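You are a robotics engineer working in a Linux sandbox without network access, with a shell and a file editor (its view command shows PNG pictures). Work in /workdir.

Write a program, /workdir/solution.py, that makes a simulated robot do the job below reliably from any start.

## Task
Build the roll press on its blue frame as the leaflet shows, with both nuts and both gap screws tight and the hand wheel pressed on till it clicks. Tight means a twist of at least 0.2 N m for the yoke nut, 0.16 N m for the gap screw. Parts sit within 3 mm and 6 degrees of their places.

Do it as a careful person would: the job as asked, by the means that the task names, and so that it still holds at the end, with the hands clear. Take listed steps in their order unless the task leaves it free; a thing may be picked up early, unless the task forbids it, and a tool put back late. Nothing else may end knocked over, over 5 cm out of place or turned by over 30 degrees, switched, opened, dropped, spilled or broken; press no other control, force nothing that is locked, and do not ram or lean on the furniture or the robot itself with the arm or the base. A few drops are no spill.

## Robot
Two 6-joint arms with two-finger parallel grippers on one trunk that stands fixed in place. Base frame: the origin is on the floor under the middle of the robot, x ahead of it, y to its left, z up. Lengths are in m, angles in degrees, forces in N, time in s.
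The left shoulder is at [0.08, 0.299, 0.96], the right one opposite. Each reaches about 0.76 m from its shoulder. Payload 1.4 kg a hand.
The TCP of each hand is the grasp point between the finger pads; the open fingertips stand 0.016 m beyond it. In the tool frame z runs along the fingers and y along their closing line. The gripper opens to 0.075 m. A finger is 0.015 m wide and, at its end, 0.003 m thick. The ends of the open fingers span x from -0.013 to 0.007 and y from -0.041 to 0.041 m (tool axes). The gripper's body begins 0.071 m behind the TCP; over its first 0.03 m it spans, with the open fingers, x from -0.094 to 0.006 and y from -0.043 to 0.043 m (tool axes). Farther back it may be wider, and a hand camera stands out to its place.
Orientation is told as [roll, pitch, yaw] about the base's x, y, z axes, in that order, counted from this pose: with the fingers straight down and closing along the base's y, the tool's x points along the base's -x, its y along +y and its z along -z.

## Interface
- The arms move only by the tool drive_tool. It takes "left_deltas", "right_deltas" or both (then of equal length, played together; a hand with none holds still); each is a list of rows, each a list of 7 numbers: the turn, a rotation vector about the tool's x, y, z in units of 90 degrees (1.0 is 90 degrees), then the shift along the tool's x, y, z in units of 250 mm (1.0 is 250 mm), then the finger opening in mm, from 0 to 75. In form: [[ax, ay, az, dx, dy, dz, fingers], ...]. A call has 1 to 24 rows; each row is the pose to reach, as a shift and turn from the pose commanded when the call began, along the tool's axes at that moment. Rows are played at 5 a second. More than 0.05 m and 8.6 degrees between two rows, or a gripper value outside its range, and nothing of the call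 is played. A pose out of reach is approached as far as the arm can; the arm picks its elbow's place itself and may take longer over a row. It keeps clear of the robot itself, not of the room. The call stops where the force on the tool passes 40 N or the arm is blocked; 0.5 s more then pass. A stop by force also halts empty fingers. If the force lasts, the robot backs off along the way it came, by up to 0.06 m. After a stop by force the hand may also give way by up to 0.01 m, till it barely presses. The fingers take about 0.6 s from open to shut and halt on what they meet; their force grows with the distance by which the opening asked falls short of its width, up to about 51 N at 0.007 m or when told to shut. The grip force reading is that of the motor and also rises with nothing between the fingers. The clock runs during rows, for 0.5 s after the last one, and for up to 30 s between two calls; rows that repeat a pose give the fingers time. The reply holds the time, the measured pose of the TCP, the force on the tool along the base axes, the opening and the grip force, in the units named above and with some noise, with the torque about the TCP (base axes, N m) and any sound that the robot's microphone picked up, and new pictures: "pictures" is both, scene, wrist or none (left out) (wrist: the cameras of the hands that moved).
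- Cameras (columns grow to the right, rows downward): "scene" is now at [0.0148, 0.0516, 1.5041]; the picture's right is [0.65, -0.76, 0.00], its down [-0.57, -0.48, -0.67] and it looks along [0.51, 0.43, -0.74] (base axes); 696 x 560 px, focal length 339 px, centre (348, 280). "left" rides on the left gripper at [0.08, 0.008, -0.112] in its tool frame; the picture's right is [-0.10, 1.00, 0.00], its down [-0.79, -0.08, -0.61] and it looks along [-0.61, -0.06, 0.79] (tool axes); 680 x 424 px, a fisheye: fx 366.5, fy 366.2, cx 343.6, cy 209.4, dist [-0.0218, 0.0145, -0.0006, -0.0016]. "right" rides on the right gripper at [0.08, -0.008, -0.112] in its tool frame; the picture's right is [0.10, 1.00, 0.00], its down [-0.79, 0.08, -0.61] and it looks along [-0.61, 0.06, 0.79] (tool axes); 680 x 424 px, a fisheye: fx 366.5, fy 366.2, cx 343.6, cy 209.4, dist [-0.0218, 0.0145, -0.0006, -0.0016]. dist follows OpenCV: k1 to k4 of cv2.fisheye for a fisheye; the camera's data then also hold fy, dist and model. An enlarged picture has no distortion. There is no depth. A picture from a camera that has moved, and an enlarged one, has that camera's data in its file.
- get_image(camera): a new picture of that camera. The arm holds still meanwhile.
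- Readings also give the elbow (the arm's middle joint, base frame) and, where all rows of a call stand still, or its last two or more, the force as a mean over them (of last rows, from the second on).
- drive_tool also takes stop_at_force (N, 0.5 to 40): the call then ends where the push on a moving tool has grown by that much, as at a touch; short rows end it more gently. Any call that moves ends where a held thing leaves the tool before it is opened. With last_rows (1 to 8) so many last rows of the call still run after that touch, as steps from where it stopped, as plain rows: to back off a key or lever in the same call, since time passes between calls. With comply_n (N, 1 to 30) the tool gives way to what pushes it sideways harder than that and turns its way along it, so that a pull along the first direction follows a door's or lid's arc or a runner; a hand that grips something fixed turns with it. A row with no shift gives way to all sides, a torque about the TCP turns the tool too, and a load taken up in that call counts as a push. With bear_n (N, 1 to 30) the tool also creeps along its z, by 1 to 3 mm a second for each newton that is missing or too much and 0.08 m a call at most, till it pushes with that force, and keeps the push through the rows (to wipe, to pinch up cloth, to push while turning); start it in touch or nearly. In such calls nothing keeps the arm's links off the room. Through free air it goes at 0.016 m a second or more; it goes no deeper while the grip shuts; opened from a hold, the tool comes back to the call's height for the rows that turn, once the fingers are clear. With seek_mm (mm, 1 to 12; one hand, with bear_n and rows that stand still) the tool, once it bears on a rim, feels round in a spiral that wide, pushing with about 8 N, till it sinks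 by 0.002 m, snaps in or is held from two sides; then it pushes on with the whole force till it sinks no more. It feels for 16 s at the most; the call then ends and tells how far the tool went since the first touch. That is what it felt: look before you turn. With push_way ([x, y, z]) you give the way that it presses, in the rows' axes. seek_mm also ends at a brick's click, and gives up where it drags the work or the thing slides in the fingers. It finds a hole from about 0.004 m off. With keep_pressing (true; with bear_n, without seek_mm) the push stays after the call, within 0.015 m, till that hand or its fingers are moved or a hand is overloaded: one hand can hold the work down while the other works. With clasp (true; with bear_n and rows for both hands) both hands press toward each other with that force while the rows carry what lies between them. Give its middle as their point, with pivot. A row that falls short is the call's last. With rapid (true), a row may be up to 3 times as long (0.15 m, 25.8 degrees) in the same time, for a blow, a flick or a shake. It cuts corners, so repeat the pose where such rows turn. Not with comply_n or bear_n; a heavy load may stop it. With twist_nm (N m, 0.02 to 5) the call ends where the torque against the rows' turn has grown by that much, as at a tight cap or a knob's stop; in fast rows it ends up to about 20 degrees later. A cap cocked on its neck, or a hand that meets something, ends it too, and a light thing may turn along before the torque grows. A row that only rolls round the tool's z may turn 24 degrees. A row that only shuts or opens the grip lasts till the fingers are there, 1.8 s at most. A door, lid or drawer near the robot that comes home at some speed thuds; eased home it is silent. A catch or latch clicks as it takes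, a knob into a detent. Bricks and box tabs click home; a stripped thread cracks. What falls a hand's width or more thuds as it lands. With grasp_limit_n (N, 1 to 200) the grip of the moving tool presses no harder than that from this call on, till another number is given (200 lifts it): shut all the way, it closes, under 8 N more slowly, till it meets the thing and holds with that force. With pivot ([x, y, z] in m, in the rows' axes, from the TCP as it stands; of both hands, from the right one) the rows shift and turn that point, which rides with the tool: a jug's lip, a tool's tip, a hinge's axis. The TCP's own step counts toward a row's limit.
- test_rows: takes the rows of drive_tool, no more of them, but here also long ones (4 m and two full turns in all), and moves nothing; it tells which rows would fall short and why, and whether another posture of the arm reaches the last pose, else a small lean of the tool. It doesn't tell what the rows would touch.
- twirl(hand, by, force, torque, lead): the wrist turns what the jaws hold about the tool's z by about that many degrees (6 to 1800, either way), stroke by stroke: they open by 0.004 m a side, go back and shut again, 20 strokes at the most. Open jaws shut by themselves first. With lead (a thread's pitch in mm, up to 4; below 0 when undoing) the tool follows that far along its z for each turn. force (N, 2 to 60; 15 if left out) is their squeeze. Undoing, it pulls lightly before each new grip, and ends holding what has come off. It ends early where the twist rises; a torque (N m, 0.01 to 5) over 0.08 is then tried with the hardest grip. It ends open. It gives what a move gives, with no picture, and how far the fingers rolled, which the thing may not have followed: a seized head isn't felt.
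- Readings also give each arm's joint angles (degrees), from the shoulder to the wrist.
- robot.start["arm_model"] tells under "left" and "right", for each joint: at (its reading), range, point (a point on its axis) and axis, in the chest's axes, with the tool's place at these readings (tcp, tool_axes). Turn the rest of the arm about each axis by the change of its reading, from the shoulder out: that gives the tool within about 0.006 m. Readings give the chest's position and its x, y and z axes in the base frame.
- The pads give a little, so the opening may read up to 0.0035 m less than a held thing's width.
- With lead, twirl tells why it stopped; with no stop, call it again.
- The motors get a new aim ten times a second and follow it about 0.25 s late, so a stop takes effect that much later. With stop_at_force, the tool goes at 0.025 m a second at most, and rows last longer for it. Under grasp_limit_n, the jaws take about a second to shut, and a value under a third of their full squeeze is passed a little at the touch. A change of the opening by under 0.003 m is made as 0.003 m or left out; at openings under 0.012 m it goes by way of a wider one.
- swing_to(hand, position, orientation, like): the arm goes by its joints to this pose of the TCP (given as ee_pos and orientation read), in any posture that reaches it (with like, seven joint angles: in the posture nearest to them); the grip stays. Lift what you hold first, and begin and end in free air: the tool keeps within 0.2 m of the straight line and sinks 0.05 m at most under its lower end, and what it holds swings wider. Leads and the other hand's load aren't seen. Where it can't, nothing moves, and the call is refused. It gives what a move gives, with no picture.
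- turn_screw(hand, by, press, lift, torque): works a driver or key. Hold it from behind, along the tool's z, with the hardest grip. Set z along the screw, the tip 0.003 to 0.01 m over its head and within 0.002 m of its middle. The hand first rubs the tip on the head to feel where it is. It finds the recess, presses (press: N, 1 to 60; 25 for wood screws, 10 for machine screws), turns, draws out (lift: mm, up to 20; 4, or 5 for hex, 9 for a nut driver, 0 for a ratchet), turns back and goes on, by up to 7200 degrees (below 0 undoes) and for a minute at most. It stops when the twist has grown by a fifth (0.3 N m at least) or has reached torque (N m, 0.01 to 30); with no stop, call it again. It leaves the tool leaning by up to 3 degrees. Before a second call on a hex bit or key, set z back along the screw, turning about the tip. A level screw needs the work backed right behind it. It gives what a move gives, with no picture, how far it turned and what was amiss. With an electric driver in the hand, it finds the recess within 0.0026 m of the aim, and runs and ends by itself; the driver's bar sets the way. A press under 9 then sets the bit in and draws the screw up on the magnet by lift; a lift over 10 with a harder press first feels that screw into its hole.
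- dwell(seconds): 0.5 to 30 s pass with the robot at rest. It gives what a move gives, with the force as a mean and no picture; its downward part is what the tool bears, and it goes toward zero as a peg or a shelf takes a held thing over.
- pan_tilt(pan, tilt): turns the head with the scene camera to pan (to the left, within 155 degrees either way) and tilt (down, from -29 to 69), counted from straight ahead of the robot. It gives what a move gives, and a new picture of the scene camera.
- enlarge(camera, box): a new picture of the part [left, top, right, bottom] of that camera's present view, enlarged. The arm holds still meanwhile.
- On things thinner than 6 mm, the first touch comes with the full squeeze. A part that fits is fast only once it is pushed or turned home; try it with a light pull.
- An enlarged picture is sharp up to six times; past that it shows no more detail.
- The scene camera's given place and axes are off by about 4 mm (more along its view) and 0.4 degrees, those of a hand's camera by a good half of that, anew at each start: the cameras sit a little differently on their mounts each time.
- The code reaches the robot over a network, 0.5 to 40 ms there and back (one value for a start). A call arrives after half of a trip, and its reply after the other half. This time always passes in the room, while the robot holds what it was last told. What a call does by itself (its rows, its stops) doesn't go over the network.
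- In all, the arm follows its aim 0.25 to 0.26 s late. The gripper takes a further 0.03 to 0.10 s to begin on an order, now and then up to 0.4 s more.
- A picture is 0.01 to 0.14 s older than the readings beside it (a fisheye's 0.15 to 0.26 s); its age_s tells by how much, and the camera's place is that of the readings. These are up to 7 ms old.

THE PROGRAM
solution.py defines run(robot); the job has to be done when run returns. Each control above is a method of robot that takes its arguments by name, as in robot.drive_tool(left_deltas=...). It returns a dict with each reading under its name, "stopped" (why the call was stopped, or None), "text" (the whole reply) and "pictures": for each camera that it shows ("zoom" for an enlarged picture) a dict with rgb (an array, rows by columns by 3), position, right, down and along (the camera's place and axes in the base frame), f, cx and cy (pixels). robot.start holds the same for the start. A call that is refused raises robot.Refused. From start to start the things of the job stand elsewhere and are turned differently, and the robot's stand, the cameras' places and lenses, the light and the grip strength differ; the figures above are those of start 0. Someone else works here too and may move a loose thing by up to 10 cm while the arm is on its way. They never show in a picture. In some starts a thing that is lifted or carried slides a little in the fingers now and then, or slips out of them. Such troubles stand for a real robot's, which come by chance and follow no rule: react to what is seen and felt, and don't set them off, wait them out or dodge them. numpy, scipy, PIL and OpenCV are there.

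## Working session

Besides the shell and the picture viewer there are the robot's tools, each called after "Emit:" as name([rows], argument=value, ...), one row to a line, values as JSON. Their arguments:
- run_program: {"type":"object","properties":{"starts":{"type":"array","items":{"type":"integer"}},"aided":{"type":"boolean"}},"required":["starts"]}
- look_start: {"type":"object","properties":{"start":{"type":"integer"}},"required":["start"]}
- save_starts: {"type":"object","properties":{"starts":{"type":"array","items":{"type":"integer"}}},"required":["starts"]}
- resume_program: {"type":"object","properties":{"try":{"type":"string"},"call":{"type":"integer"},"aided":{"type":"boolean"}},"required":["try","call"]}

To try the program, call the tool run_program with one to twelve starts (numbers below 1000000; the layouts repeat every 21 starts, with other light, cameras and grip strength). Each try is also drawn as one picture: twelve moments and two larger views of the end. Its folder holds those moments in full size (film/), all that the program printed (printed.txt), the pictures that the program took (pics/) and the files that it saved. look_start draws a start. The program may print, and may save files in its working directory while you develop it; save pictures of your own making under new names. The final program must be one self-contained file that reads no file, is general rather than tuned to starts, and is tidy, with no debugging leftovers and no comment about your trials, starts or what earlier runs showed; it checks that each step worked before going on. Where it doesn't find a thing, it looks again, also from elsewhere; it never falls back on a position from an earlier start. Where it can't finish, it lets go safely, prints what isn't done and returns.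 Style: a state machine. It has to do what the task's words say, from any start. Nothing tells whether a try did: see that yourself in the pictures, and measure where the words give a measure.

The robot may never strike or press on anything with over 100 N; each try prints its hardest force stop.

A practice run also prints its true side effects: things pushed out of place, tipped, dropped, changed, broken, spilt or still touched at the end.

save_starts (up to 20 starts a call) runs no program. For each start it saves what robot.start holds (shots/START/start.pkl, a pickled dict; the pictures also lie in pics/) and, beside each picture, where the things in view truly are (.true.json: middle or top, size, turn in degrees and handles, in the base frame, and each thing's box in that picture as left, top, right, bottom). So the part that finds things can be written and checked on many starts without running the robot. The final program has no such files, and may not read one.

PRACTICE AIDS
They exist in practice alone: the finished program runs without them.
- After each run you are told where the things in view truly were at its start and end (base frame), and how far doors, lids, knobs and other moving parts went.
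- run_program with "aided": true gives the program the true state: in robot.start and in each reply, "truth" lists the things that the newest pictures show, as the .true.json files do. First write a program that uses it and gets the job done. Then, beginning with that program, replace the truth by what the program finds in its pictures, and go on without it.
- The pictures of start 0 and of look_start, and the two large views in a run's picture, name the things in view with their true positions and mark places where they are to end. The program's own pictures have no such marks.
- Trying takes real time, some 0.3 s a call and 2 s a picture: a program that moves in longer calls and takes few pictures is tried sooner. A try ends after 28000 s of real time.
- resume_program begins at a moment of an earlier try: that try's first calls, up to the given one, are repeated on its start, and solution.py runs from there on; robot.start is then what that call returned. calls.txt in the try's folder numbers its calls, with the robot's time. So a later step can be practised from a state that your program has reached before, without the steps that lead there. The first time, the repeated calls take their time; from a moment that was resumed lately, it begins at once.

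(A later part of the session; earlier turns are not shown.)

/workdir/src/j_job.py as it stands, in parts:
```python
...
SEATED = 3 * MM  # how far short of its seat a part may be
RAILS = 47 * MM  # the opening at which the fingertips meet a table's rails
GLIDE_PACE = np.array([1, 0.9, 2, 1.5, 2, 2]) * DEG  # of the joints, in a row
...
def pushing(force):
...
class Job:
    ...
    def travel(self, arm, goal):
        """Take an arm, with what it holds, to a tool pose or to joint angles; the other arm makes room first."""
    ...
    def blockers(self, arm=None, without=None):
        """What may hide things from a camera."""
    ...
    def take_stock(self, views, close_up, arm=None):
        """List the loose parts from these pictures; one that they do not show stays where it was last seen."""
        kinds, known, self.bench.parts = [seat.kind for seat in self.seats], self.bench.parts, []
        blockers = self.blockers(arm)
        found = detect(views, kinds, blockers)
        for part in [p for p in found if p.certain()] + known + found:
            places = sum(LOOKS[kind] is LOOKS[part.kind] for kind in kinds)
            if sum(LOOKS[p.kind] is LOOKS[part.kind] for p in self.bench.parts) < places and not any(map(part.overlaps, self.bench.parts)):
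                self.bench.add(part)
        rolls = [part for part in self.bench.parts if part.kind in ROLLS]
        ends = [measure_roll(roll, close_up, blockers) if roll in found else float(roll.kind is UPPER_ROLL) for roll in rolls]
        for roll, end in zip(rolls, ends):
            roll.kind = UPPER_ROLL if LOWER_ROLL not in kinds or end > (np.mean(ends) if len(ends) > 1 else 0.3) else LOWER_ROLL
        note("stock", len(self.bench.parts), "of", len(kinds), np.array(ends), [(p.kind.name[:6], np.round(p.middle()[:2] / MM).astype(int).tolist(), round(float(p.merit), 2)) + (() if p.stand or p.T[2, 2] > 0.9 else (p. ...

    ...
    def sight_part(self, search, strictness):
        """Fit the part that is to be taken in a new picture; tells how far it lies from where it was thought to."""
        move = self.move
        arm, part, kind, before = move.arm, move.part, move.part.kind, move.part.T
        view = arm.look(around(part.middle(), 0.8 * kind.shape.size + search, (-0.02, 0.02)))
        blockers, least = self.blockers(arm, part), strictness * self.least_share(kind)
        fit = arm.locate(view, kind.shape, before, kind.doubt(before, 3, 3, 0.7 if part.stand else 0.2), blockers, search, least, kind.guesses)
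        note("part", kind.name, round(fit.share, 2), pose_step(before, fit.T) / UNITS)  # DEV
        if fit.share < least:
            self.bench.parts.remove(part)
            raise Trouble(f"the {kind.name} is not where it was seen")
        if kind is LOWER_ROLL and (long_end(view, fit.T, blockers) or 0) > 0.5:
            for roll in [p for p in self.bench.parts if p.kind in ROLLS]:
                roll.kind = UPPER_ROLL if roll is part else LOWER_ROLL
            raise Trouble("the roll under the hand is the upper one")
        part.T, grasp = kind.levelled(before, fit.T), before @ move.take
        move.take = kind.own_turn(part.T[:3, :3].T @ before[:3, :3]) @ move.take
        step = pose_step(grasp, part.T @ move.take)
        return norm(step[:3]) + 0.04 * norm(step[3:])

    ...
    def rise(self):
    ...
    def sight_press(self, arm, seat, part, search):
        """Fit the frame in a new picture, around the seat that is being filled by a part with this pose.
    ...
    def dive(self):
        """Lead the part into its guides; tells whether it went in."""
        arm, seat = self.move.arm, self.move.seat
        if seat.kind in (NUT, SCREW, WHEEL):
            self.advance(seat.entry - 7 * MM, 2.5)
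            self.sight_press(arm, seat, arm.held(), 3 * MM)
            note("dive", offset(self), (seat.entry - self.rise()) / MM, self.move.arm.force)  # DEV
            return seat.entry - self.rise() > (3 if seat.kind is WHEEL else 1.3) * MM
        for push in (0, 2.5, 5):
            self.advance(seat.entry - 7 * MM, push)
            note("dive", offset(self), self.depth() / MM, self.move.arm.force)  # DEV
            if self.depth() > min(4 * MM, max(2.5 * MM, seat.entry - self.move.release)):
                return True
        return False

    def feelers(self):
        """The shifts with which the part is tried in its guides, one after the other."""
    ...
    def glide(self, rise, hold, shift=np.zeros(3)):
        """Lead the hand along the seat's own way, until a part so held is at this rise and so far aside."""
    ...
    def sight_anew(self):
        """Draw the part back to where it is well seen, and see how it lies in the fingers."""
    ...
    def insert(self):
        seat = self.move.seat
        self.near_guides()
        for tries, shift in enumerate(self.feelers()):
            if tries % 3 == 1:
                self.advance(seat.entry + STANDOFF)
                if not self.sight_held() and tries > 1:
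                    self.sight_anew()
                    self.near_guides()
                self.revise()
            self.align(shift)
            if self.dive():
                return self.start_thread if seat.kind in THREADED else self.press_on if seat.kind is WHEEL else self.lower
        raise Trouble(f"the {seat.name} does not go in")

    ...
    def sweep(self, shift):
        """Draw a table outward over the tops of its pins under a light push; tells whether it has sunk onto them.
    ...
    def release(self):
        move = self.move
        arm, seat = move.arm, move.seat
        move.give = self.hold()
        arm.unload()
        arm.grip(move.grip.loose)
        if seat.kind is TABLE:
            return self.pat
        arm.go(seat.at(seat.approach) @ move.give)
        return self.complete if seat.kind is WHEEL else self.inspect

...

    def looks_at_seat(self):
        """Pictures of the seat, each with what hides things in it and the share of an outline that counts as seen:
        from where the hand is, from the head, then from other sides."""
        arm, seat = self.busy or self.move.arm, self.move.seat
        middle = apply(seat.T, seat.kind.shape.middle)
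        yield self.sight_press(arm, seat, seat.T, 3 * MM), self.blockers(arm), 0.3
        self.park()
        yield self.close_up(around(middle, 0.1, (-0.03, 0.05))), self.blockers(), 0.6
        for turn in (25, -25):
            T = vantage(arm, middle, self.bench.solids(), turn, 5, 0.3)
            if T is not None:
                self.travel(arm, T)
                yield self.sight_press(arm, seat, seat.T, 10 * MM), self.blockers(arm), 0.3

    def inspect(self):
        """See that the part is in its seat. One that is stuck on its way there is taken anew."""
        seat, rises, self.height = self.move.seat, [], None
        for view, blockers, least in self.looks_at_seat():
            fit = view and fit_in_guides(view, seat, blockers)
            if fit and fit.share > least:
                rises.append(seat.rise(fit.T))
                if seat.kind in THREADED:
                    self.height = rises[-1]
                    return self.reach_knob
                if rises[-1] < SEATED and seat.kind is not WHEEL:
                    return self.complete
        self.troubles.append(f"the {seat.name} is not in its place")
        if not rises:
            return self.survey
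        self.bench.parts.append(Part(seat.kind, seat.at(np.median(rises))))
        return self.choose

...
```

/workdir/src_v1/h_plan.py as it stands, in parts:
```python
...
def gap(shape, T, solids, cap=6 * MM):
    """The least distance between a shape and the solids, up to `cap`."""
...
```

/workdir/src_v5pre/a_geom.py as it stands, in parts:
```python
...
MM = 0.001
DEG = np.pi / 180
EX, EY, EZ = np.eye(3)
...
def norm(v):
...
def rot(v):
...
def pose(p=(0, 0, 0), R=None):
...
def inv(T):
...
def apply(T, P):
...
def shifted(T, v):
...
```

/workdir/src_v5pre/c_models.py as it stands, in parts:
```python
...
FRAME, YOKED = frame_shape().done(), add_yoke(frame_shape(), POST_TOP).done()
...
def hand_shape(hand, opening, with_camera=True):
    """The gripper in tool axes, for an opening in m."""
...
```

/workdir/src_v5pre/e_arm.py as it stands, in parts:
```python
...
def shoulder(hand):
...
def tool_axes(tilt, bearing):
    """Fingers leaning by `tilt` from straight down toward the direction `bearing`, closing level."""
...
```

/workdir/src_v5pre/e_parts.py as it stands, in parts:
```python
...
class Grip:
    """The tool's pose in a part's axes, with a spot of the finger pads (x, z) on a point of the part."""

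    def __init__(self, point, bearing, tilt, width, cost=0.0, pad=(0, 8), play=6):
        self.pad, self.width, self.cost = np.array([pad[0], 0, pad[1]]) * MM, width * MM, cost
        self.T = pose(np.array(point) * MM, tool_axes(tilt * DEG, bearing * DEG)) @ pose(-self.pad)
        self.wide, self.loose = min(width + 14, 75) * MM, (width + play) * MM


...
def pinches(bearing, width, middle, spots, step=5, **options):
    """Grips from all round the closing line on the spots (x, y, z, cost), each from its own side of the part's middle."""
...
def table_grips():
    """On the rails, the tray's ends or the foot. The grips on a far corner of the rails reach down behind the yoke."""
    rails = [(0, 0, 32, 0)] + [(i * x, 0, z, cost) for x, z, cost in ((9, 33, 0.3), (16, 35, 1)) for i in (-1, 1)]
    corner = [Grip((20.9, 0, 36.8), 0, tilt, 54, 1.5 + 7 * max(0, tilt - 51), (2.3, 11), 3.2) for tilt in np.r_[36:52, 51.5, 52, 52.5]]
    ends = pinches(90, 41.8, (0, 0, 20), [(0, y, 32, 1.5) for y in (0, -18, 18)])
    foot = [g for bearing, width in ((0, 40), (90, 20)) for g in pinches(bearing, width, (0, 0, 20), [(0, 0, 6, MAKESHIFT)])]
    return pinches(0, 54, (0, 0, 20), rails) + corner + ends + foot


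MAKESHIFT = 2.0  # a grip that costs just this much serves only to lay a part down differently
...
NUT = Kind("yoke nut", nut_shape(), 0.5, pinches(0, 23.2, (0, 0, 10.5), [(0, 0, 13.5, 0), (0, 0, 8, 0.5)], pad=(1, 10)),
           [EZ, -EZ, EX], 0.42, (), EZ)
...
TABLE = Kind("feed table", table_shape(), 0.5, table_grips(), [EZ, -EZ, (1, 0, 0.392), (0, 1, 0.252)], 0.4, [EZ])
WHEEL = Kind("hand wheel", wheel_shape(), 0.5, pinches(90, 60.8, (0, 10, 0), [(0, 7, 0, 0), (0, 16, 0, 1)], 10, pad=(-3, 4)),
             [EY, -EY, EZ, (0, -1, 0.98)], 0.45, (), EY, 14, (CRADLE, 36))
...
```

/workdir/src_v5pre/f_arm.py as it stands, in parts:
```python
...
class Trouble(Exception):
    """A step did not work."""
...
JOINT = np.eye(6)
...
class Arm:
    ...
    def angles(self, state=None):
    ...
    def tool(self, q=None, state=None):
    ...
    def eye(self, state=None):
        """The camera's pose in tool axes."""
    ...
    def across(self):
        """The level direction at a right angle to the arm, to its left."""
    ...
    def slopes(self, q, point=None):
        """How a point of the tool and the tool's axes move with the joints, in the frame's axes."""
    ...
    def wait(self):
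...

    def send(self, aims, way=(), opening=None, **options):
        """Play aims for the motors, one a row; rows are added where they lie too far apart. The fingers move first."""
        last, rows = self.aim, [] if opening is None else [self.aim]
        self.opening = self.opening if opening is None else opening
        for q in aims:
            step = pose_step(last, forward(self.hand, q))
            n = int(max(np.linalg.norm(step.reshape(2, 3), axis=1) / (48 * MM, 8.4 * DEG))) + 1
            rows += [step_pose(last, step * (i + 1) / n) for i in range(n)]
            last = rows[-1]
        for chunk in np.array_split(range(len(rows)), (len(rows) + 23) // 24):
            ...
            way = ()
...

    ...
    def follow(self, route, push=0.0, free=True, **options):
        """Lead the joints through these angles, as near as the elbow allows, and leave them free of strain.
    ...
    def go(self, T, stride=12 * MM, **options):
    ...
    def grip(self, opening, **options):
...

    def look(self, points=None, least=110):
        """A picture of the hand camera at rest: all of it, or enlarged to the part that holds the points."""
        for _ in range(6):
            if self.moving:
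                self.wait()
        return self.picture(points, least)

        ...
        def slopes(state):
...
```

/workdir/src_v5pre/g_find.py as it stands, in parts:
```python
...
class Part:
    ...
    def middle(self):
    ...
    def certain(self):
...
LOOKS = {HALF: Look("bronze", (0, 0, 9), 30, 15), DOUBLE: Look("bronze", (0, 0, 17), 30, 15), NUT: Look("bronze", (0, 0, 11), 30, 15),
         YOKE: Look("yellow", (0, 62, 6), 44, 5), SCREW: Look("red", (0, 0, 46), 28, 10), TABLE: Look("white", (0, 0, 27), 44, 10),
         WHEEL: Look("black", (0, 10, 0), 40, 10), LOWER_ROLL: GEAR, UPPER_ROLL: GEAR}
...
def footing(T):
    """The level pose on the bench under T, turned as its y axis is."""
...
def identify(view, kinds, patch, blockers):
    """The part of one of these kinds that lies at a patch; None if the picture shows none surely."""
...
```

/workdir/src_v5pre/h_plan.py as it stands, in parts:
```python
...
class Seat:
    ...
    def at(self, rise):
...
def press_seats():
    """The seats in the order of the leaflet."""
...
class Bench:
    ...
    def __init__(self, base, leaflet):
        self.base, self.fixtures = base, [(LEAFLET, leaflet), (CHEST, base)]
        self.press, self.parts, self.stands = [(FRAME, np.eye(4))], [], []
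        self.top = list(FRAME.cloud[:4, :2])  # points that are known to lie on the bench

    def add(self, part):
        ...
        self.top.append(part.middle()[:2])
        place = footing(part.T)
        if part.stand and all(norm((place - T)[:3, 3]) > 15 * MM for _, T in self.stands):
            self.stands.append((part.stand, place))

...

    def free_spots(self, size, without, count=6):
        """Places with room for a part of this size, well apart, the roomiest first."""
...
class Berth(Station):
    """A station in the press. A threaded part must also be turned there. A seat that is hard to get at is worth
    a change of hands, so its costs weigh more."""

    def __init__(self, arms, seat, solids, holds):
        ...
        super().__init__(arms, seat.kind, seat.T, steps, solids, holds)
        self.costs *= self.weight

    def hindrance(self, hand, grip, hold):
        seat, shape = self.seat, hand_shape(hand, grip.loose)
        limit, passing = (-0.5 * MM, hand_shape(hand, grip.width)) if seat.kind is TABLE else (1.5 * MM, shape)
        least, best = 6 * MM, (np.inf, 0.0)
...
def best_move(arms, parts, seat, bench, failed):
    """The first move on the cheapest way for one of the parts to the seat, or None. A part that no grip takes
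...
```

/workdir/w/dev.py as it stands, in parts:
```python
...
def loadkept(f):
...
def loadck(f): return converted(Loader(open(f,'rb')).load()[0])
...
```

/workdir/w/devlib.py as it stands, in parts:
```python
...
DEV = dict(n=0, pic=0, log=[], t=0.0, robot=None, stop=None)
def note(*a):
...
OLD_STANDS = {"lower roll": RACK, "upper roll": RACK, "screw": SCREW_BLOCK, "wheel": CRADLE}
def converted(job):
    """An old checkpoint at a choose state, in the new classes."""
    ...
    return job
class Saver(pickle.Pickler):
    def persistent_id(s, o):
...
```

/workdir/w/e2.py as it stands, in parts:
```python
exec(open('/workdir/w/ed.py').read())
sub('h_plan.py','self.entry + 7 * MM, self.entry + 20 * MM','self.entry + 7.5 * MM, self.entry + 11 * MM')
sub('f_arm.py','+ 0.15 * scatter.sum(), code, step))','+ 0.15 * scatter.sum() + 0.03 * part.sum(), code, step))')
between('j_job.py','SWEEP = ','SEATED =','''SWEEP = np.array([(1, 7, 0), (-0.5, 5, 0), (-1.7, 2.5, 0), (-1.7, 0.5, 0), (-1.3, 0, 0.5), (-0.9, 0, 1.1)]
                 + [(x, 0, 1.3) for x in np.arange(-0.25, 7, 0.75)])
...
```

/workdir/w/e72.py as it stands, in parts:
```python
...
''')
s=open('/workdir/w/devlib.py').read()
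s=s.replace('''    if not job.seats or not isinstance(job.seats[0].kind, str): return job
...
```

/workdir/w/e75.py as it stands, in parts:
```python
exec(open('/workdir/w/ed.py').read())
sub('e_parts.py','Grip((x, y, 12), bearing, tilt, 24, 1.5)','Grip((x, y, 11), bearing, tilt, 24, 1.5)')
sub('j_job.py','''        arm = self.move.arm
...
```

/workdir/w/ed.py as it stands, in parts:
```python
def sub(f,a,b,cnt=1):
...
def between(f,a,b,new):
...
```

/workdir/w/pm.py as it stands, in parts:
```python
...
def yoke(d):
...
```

```bash
cd /workdir && rm -rf src_v5 && cp -r src src_v5 && grep -n "stands\|bench.add\|parts.remove\|parts.append" src/*.py && python3 - <<'E'
exec(open('w/ed.py').read())
# stands
sub('h_plan.py','''        self.press, self.parts, self.stands = [(FRAME, np.eye(4))], [], []
''','''        self.press, self.parts, self.empty_stands = [(FRAME, np.eye(4))], [], []
''')
between('h_plan.py','''        place = footing(part.T)
''','''    def free_spots''','''
    def take(self, part):
        self.parts.remove(part)
        self.empty_stands += part.solids()[1:]

    def solids(self, without=None):
        loose = [solid for part in self.parts for solid in part.solids()[int(part is without):]]
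        return self.press + self.empty_stands + loose + self.fixtures

''')
sub('j_job.py','''        self.bench.parts.remove(part)
        arm.take(''','''        self.bench.take(part)
        arm.take(''')
sub('j_job.py','''        """List the loose parts from these pictures; one that they do not show stays where it was last seen."""''',
'''        """List the loose parts from these pictures; one that they do not show stays where it was last seen.
        Pictures that an arm is out for only add what is missing."""''')
sub('j_job.py','''        for part in [p for p in found if p.certain()] + known + found:''','''        for part in [p for p in found if p.certain() and not arm] + known + found:''')
# re-identify
sub('j_job.py','''        if fit.share < least:
            self.bench.parts.remove(part)
''','''        if fit.share < kind.sure + 0.15:
            other = identify(view, [kind], apply(fit.T, LOOKS[kind].patch), blockers)
            note("  other", other and (round(other.merit, 2), round(fit.merit, 2), other.T[2, :3]))  # DEV
            if other and other.merit > fit.merit + 0.12:
                part.T, part.stand = other.T, other.stand
                return np.inf
        if fit.share < least:
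            self.bench.parts.remove(part)
''')
sub('j_job.py','''        """Fit the part that is to be taken in a new picture; tells how far it lies from where it was thought to."""''',
'''        """Fit the part that is to be taken in a new picture; tells how far it lies from where it was thought to.
        Where the fit is poor, the other ways in which it can lie are tried."""''')
sub('j_job.py','''            return seat.entry - self.rise() > (3 if seat.kind is WHEEL else 1.3) * MM
''','''            depth = seat.entry - self.rise()
            if seat.kind is NUT and depth > 8 * MM:
                raise Trouble(f"the {seat.name} does not meet its thread")
            return depth > (3 if seat.kind is WHEEL else 1.3) * MM
''')
# release, withdraw, pat
between('j_job.py','''        if seat.kind is TABLE:
            return self.pat
''','''    def looks_at_seat''','''        self.withdraw()
        return self.complete if seat.kind is WHEEL else self.inspect

    def withdraw(self):
        """Take the empty hand back from the seat. Fingers that catch on the gap screws are drawn together."""
        arm, seat, give = self.move.arm, self.move.seat, self.move.give
        if not seat.swing:
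            arm.go(seat.at(seat.approach) @ give)
            return
        self.glide(seat.approach, give)
        arm.rest()
        note("withdrawn", (arm.tool() - seat.T @ give)[:3, 3] / MM, arm.force)  # DEV
        if 15 * MM < seat.rise(arm.tool() @ inv(give)) < seat.approach - 20 * MM:
            arm.grip(RAILS)
            self.glide(seat.approach, give)

    def pat(self):
        """Press a table that hangs on its pins home by its rails."""
        arm, seat, give = self.move.arm, self.move.seat, self.move.give
        hand, aside = hand_shape(arm.hand, RAILS), np.sign(seat.T[0, 3]) * 3 * MM * EX
        touch = next(rise for rise in np.arange(60) * MM
                     if gap(hand, shifted(seat.T, aside + rise * EZ) @ give, [(TABLE.shape, seat.T)]) > 0)
        arm.opening = RAILS
        self.travel(arm, seat.at(seat.approach) @ give)
        self.sight_press(arm, seat, seat.T, 10 * MM)
        self.glide(touch + 10 * MM, give, aside)
        arm.rest()
        drop = max(0.0, seat.rise(arm.tool() @ inv(give)) - touch) + 1 * MM
        step = -drop * JOINT[1] / arm.slopes(arm.angles())[2, 1]
        arm.follow(arm.angles() + np.outer((0.5, 1, 1), step), pushing(-1.3 * EZ), False)
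        note("patted", touch / MM, drop / MM, (arm.tool() - seat.T @ give)[:3, 3] / MM, arm.force)  # DEV
        self.withdraw()
        return self.inspect

''')
sub('j_job.py','''self.blockers(), 0.6
''','''self.blockers(), 0.45 if seat.kind is TABLE else 0.6
''')
sub('j_job.py','''                if rises[-1] < SEATED and seat.kind is not WHEEL:
''','''                if seat.kind is TABLE and rises[-1] > SEATED / 2 and self.troubles.count(HANGING) < 2:
                    self.troubles.append(HANGING)
                    return self.pat
                if rises[-1] < SEATED and seat.kind is not WHEEL:
''')
sub('j_job.py','''RAILS = 47''','''HANGING = "a feed table hangs on its pins"
RAILS = 47''')
sub('f_arm.py','''    def look(self, points=None, least=110):
        """A picture of the hand camera at rest: all of it, or enlarged to the part that holds the points."""
        for _ in range(6):
            if self.moving:
                self.wait()
''','''    def look(self, points=None, least=110):
        """A picture of the hand camera at rest: all of it, or enlarged to the part that holds the points."""
        self.rest()
''')
sub('f_arm.py','''    def send(self, aims''','''    def rest(self):
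        for _ in range(6):
            if self.moving:
                self.wait()

    def send(self, aims''')
# fewer sweeps, nearer arm
sub('j_job.py','''        for tries, shift in enumerate(self.feelers()):
            if tries % 5 == 2:
                self.sight_anew()
            if self.sweep(shift):
''','''        for tries, aside in enumerate(np.array([0, 0, 0, 1, -1]) * MM):
            if tries == 2:
                self.sight_anew()
            if self.sweep(aside * self.move.arm.across()):
''')
sub('h_plan.py','''        self.costs *= self.weight
''','''        self.costs *= self.weight
        if seat.swing:
            spans = np.array([norm((apply(arm.base, shoulder(arm.hand)) - seat.T[:3, 3])[:2]) for arm in arms])
            self.costs += np.minimum(0.6 * (spans - spans.min()) / MM, 6)[:, None, None]
''')
sub('h_plan.py','''    a change of hands, so its costs weigh more."""''','''    a change of hands, so its costs weigh more, and the nearer arm is liked better."""''')
# grips across a table that lies on its side
sub('e_parts.py','''    """The tool's pose in a part's axes, with a spot of the finger pads (x, z) on a point of the part."""

    def __init__(self, point, bearing, tilt, width, cost=0.0, pad=(0, 8), play=6):''','''    """The tool's pose in a part's axes, with a spot of the finger pads (x, z) on a point of the part.
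    Bearing and tilt are counted in `axes`."""

    def __init__(self, point, bearing, tilt, width, cost=0.0, pad=(0, 8), play=6, axes=np.eye(3)):''')
sub('e_parts.py','''pose(np.array(point) * MM, tool_axes(tilt * DEG, bearing * DEG))''','''pose(np.array(point) * MM, axes @ tool_axes(tilt * DEG, bearing * DEG))''')
sub('e_parts.py','''    return pinches(0, 54, (0, 0, 20), rails) + corner + ends + foot
''','''    edge = [Grip((x, 22, 32.3), 90, tilt, 9, MAKESHIFT, axes=rot(np.sign(x) * 90 * DEG * EY))
            for x in (-12, 12) for tilt in range(-90, -24, 5)]
    return pinches(0, 54, (0, 0, 20), rails) + corner + ends + foot + edge
''')
sub('e_parts.py','''    """On the rails, the tray's ends or the foot. The grips on a far corner of the rails reach down behind the yoke."""''',
'''    """On the rails, the tray's ends, the foot, or across one rail. The grips on a far corner of the rails reach down
    behind the yoke."""''')
s=open('w/devlib.py').read(); print(s[s.index('def converted'):s.index('class Saver')])
E
```

```text
src/c_models.py:89:    """The press as it stands when the feed tables go on, with those outlines that are sure."""
src/c_models.py:146:# The green stands, about the spot on the bench under the part that they hold.
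src/f_arm.py:20:# What the pictures teach about an arm: where its base stands, the errors of its joint readings, the error
src/f_arm.py:53:        """Set where the robot stands. The readings are made to fit best in the usual posture, whatever the joints' errors."""
src/f_arm.py:313:        """Fit a thing that stands near the pose T; a good fit also improves the arm's calibration.
src/g_find.py:53:    """The places on the bench where a patch of this colour and size stands out in the picture, each after its merit."""
src/h_plan.py:54:    """What stands where: the press as far as it is built, the loose parts, their stands, the leaflet, the robot's chest."""
src/h_plan.py:58:        self.press, self.parts, self.stands = [(FRAME, np.eye(4))], [], []
src/h_plan.py:62:        self.parts.append(part)
src/h_plan.py:65:        if part.stand and all(norm((place - T)[:3, 3]) > 15 * MM for _, T in self.stands):
src/h_plan.py:66:            self.stands.append((part.stand, place))
src/h_plan.py:69:        return self.press + self.stands + [(p.kind.shape, p.T) for p in self.parts if p is not without] + self.fixtures
src/j_job.py:167:                self.bench.add(part)
src/j_job.py:262:            self.bench.parts.remove(part)
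src/j_job.py:297:        self.bench.parts.remove(part)
src/j_job.py:417:        self.bench.add(Part(seat.kind, shifted(seat.T, (apply(T, seat.kind.shape.middle) - apply(seat.T, seat.kind.shape.middle)) * (1, 1, 0)),
src/j_job.py:651:        self.bench.parts.append(Part(seat.kind, seat.at(np.median(rises))))
def converted(job):
    """An old checkpoint at a choose state, in the new classes."""
    if job.bench is not None and not hasattr(job.bench, "fixtures"): job.bench.fixtures = [(LEAFLET, pose((0.22, 0, 0))), (CHEST, job.bench.base)]
    fresh = {s.name: s for s in press_seats()}
    for s in job.seats:
        if s.name in fresh: s.__dict__.update(fresh[s.name].__dict__)
    if not job.seats or not isinstance(job.seats[0].kind, str): return job
    seats = press_seats(); done = len(seats) - len(job.seats)
    bench = Bench(job.bench.base); bench.stands = job.bench.stands
    bench.top += [T[:2, 3] for _, T in bench.stands] + [np.array([-0.2, -0.1]), np.array([-0.2, 0.1])] * (done > 0)
    bench.press += [(s.kind.shape, s.T) for s in seats[:done]]
    for p in job.bench.parts:
        over = turned(np.eye(4), HALF.shape.middle, np.pi * EY) if p.kind == "upper half" else np.eye(4)
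        bench.add(Part(OLD_KINDS[p.kind], p.T @ over, OLD_STANDS.get(p.kind)))
    job.bench, job.seats, job.hands = bench, seats[done:], job.arms
    job.height = job.winding = None
    for a in job.arms: a.load = None
    return job
```

```bash
cd /workdir && python3 - <<'E'
exec(open('w/ed.py').read())
sub('e_parts.py','''    edge = [Grip((x, 22, 32.3), 90, tilt, 9, MAKESHIFT, axes=rot(np.sign(x) * 90 * DEG * EY))
            for x in (-12, 12) for tilt in range(-90, -24, 5)]
''','''    edge = [Grip((i * x, y, 32.3), 90, tilt, 9, MAKESHIFT, axes=rot(i * 90 * DEG * EY))
            for i in (-1, 1) for x, y in ((17, 27), (16, 29)) for tilt in range(-75, -24, 5)]
''')
s=open('w/devlib.py').read()
s=s.replace('''    fresh = {s.name: s for s in press_seats()}
''','''    if job.bench is not None and not hasattr(job.bench, "empty_stands"):
        job.bench.empty_stands = [(s, T) for s, T in job.bench.stands if not any(p.stand and norm((p.T - T)[:2, 3]) < 0.06 for p in job.bench.parts)]
    fresh = {s.name: s for s in press_seats()}
''')
open('w/devlib.py','w').write(s)
E
cat > w/t108.py <<'E'
exec(open('/workdir/w/dev.py').read())
import time
def plan(job,seat=None):
    seat=seat or job.seats[0]; t0=time.time()
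    m=best_move(job.arms,[p for p in job.bench.parts if p.kind is seat.kind],seat,job.bench,[])
    print(seat.name, m and (m.note, m.grip.width, (m.part.T@m.take)[:3,2], (m.seat.T@m.give)[:3,2], m.seat.T[2,:3]), round(time.time()-t0,1)); return m
plan(loadck('runs/045_start237/c1328_choose.ck'))
plan(loadck('runs/061_start250/c1118_choose.ck'))
plan(loadck('runs/061_start242/c0155_choose.ck'))
job=loadck('runs/061_start246/c0633_choose.ck')
for n in (637,651,655,615,619):
    shape,T,info,v,bl,search,fit=loadkept(glob.glob(f'runs/061_start246/k{n:04d}_*')[0])
    t0=time.time(); o=identify(v,[NUT],apply(fit.T,LOOKS[NUT].patch),bl); print(n,round(fit.share,2),round(fit.merit,2),o and (round(o.merit,2),o.T[2,:3],o.middle()/MM),round(time.time()-t0,1))
    if n==637: other=o
p=[p for p in job.bench.parts if p.kind is NUT][0]; p.T=other.T
for _ in range(4):
    m=plan(job)
    if m is None or m.seat in job.seats: break
    p.T=m.seat.T
E
export OMP_NUM_THREADS=1; python3 w/t108.py; grep -B3 -A4 "slipped out\|not seen in the" runs/061_*/notes.txt | grep "stock\|TROUBLE\|recover" | cut -c6-190
```

```text
front feed table None 0.4
rear feed table None 0.4
lower roll ((0.7, [('l', 3)], 0), 0.032799999999999996, array([ 0.1 , -0.33, -0.94]), array([ 0.38, -0.34, -0.86]), array([0., 0., 1.])) 0.0
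637 0.27 0.24 (np.float64(0.55), array([-0.,  0., -1.]), array([-112.46, -331.07,    9.  ])) 0.2
651 0.37 0.3 (np.float64(0.56), array([-0.,  0., -1.]), array([-112.07, -331.47,    9.  ])) 0.2
655 0.36 0.31 None 0.2
615 0.63 0.56 (np.float64(0.57), array([0., 0., 1.]), array([ -97.86, -390.59,    9.  ])) 0.2
619 0.71 0.72 (np.float64(0.72), array([0., 0., 1.]), array([ -96.6 , -387.34,    9.  ])) 0.1
right yoke nut ((9.9, [('r', 82), ('r', 46)], 0), 0.0232, array([ 0.82, -0.  , -0.57]), array([-0.15, -0.55, -0.82]), array([1., 0., 0.])) 0.5
right yoke nut ((2.4, [('r', 46)], 0), 0.0232, array([ 0.15,  0.55, -0.82]), array([ 0.71,  0.41, -0.57]), array([0., 0., 1.])) 0.0
061_start241/notes.txt:[291 452s] TROUBLE a part slipped out of the fingers
061_start241/notes.txt-[291 452s] == recover right upper half bearing
061_start241/notes.txt-[302 459s] stock 9 of 9 [] [('half b', [-163, -286], 0.76, [-0.0, 0.0, -1.0])]
061_start241/notes.txt:[352 534s] TROUBLE a part slipped out of the fingers
061_start241/notes.txt-[352 534s] == recover yoke
061_start241/notes.txt-[363 541s] stock 8 of 8 [] [('yoke', [62, 259], 0.84)]
061_start246/notes.txt:[105 188s] TROUBLE a part slipped out of the fingers
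061_start246/notes.txt-[105 188s] == recover right lower half bearing
061_start246/notes.txt-[117 196s] stock 15 of 15 [0.14 1.  ] [('half b', [-198, -19], 0.72, [-0.0, 1.0, 0.0])]
061_start246/notes.txt:[623 1100s] TROUBLE a part slipped out of the fingers
061_start246/notes.txt-[623 1100s] == recover right yoke nut
061_start246/notes.txt-[633 1106s] stock 6 of 6 [] [('yoke n', [-113, -326], 0.87)]
061_start247/notes.txt:[305 469s] TROUBLE a part slipped out of the fingers
061_start247/notes.txt-[305 469s] == recover left upper half bearing
061_start247/notes.txt-[316 476s] stock 10 of 10 [] [('half b', [-173, -220], 0.87, [-0.0, 0.0, -1.0])]
061_start247/notes.txt:[400 598s] TROUBLE a part slipped out of the fingers
061_start247/notes.txt-[400 598s] == recover yoke
061_start247/notes.txt-[411 605s] stock 8 of 8 [] [('yoke', [60, 239], 0.77)]
061_start248/notes.txt:[353 546s] TROUBLE the yoke is not seen in the fingers
061_start248/notes.txt-[353 546s] == recover yoke
061_start251/notes.txt:[337 526s] TROUBLE a part slipped out of the fingers
061_start251/notes.txt-[337 526s] == recover right upper half bearing
061_start251/notes.txt-[347 532s] stock 9 of 9 [] [('half b', [-163, -316], 0.77, [-0.0, 0.0, -1.0])]
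```

```bash
cd /workdir; ls; wc -l src/*; cat w/build.py; cat w/t105.py; cat w/t98.py
```

```text
pics
runs
shots
solution.py
src
src_v1
src_v2
src_v3exp
src_v4pre
src_v5
src_v5pre
start0
w
    88 src/a_geom.py
   193 src/b_shape.py
   195 src/c_models.py
   257 src/d_vision.py
    83 src/e_arm.py
   126 src/e_parts.py
   342 src/f_arm.py
   238 src/g_find.py
   381 src/h_plan.py
   810 src/j_job.py
  2713 total
"""build.py [final] | [key=value ...] [x=file]"""
import glob,sys,re
src='\n\n'.join(open(f).read().rstrip('\n')+'\n' for f in sorted(glob.glob('/workdir/src/*.py')))
if sys.argv[1:2]==['final']:
    src=''.join(l for l in src.splitlines(True) if not l.rstrip().endswith('# DEV'))
else:
    src+='\n\n'+open('/workdir/w/devlib.py').read()
    for a in sys.argv[1:]:
        k,v=a.split('=',1)
        if k=='x': src+='\n'+open(v).read()
        elif k=='resume':
            run,n=v.split(':'); f=sorted(glob.glob(f'/workdir/runs/{run}*/c{int(n):04d}_*.ck'),key=__import__('os').path.getmtime)[-1]; src+=f'\nRESUME={f!r}\n'; print(f)
        elif k=='state': src+=f'\nRESUME_STATE={v!r}\n'
        elif k=='stop': src+=f'\nSTOP=lambda job,name: name=="choose" and job.seats and job.seats[0].name=={v!r}\n'
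open('/workdir/solution.py','w').write(src)
compile(src,'solution.py','exec')
exec(open('/workdir/w/dev.py').read())
os.makedirs('/tmp/mock',exist_ok=True); os.chdir('/tmp/mock')
st=pickle.load(open('/workdir/shots/3/start.pkl','rb'))
R=type('R',(),dict(start=st,Refused=KeyError)); DEV['robot']=R
job=Job(R); checkpoint(job,job.begin)
for a in job.hands: a.stand(np.eye(4)); print(a.state[LENS]/UNITS)
checkpoint(job,job.survey); print(os.path.getsize('c0000_survey.ck'))
job=loadck('/workdir/runs/060_start223/c0919_slide_on.ck')
arm=job.move.arm
def send(aims,way=(),opening=None,**o):
    print('send',len(aims),(np.array(aims)[:,1:4]/DEG).round(1).tolist()[:8])
arm.send=send; job.sight_press=lambda *a: True; arm.grip=lambda w: setattr(arm,'width',w); arm.wait=lambda:None; arm.anchor=lambda:None
job.line_up=lambda *a:None
print(job.sweep(np.zeros(3))); job.near_guides(); arm.unload(); print(job.pat().__name__)
exec(open('/workdir/w/dev.py').read())
import time
for r in sorted(glob.glob('runs/045_*')+glob.glob('runs/043_*')):
    txt=open(r+'/notes.txt').read().splitlines()
    l=[x for x in txt if x.endswith('== choose rear feed table')]
    if not l: continue
    job=loadck(f"{r}/c{int(l[0][1:].split()[0]):04d}_choose.ck"); seat=[s for s in press_seats() if s.name=='rear feed table'][0]; t0=time.time()
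    m=best_move(job.arms,[p for p in job.bench.parts if p.kind is seat.kind],seat,job.bench,[])
    if m is None: print(r[-3:],'NONE'); continue
    arm=[a for a in job.arms if a.hand[0]==m.note[1][-1][0]][0]; g=seat.kind.grips[m.note[1][-1][1]]
    print(r[-3:],m.note[:2],'tilt',round(np.degrees(np.arccos(-g.T[2,2])),1),'J3',[round(arm.solve(seat.at(x*MM)@g.T)[0][2]/DEG) for x in (7,17,30,40,55,72)],round(time.time()-t0,1),flush=True)
```

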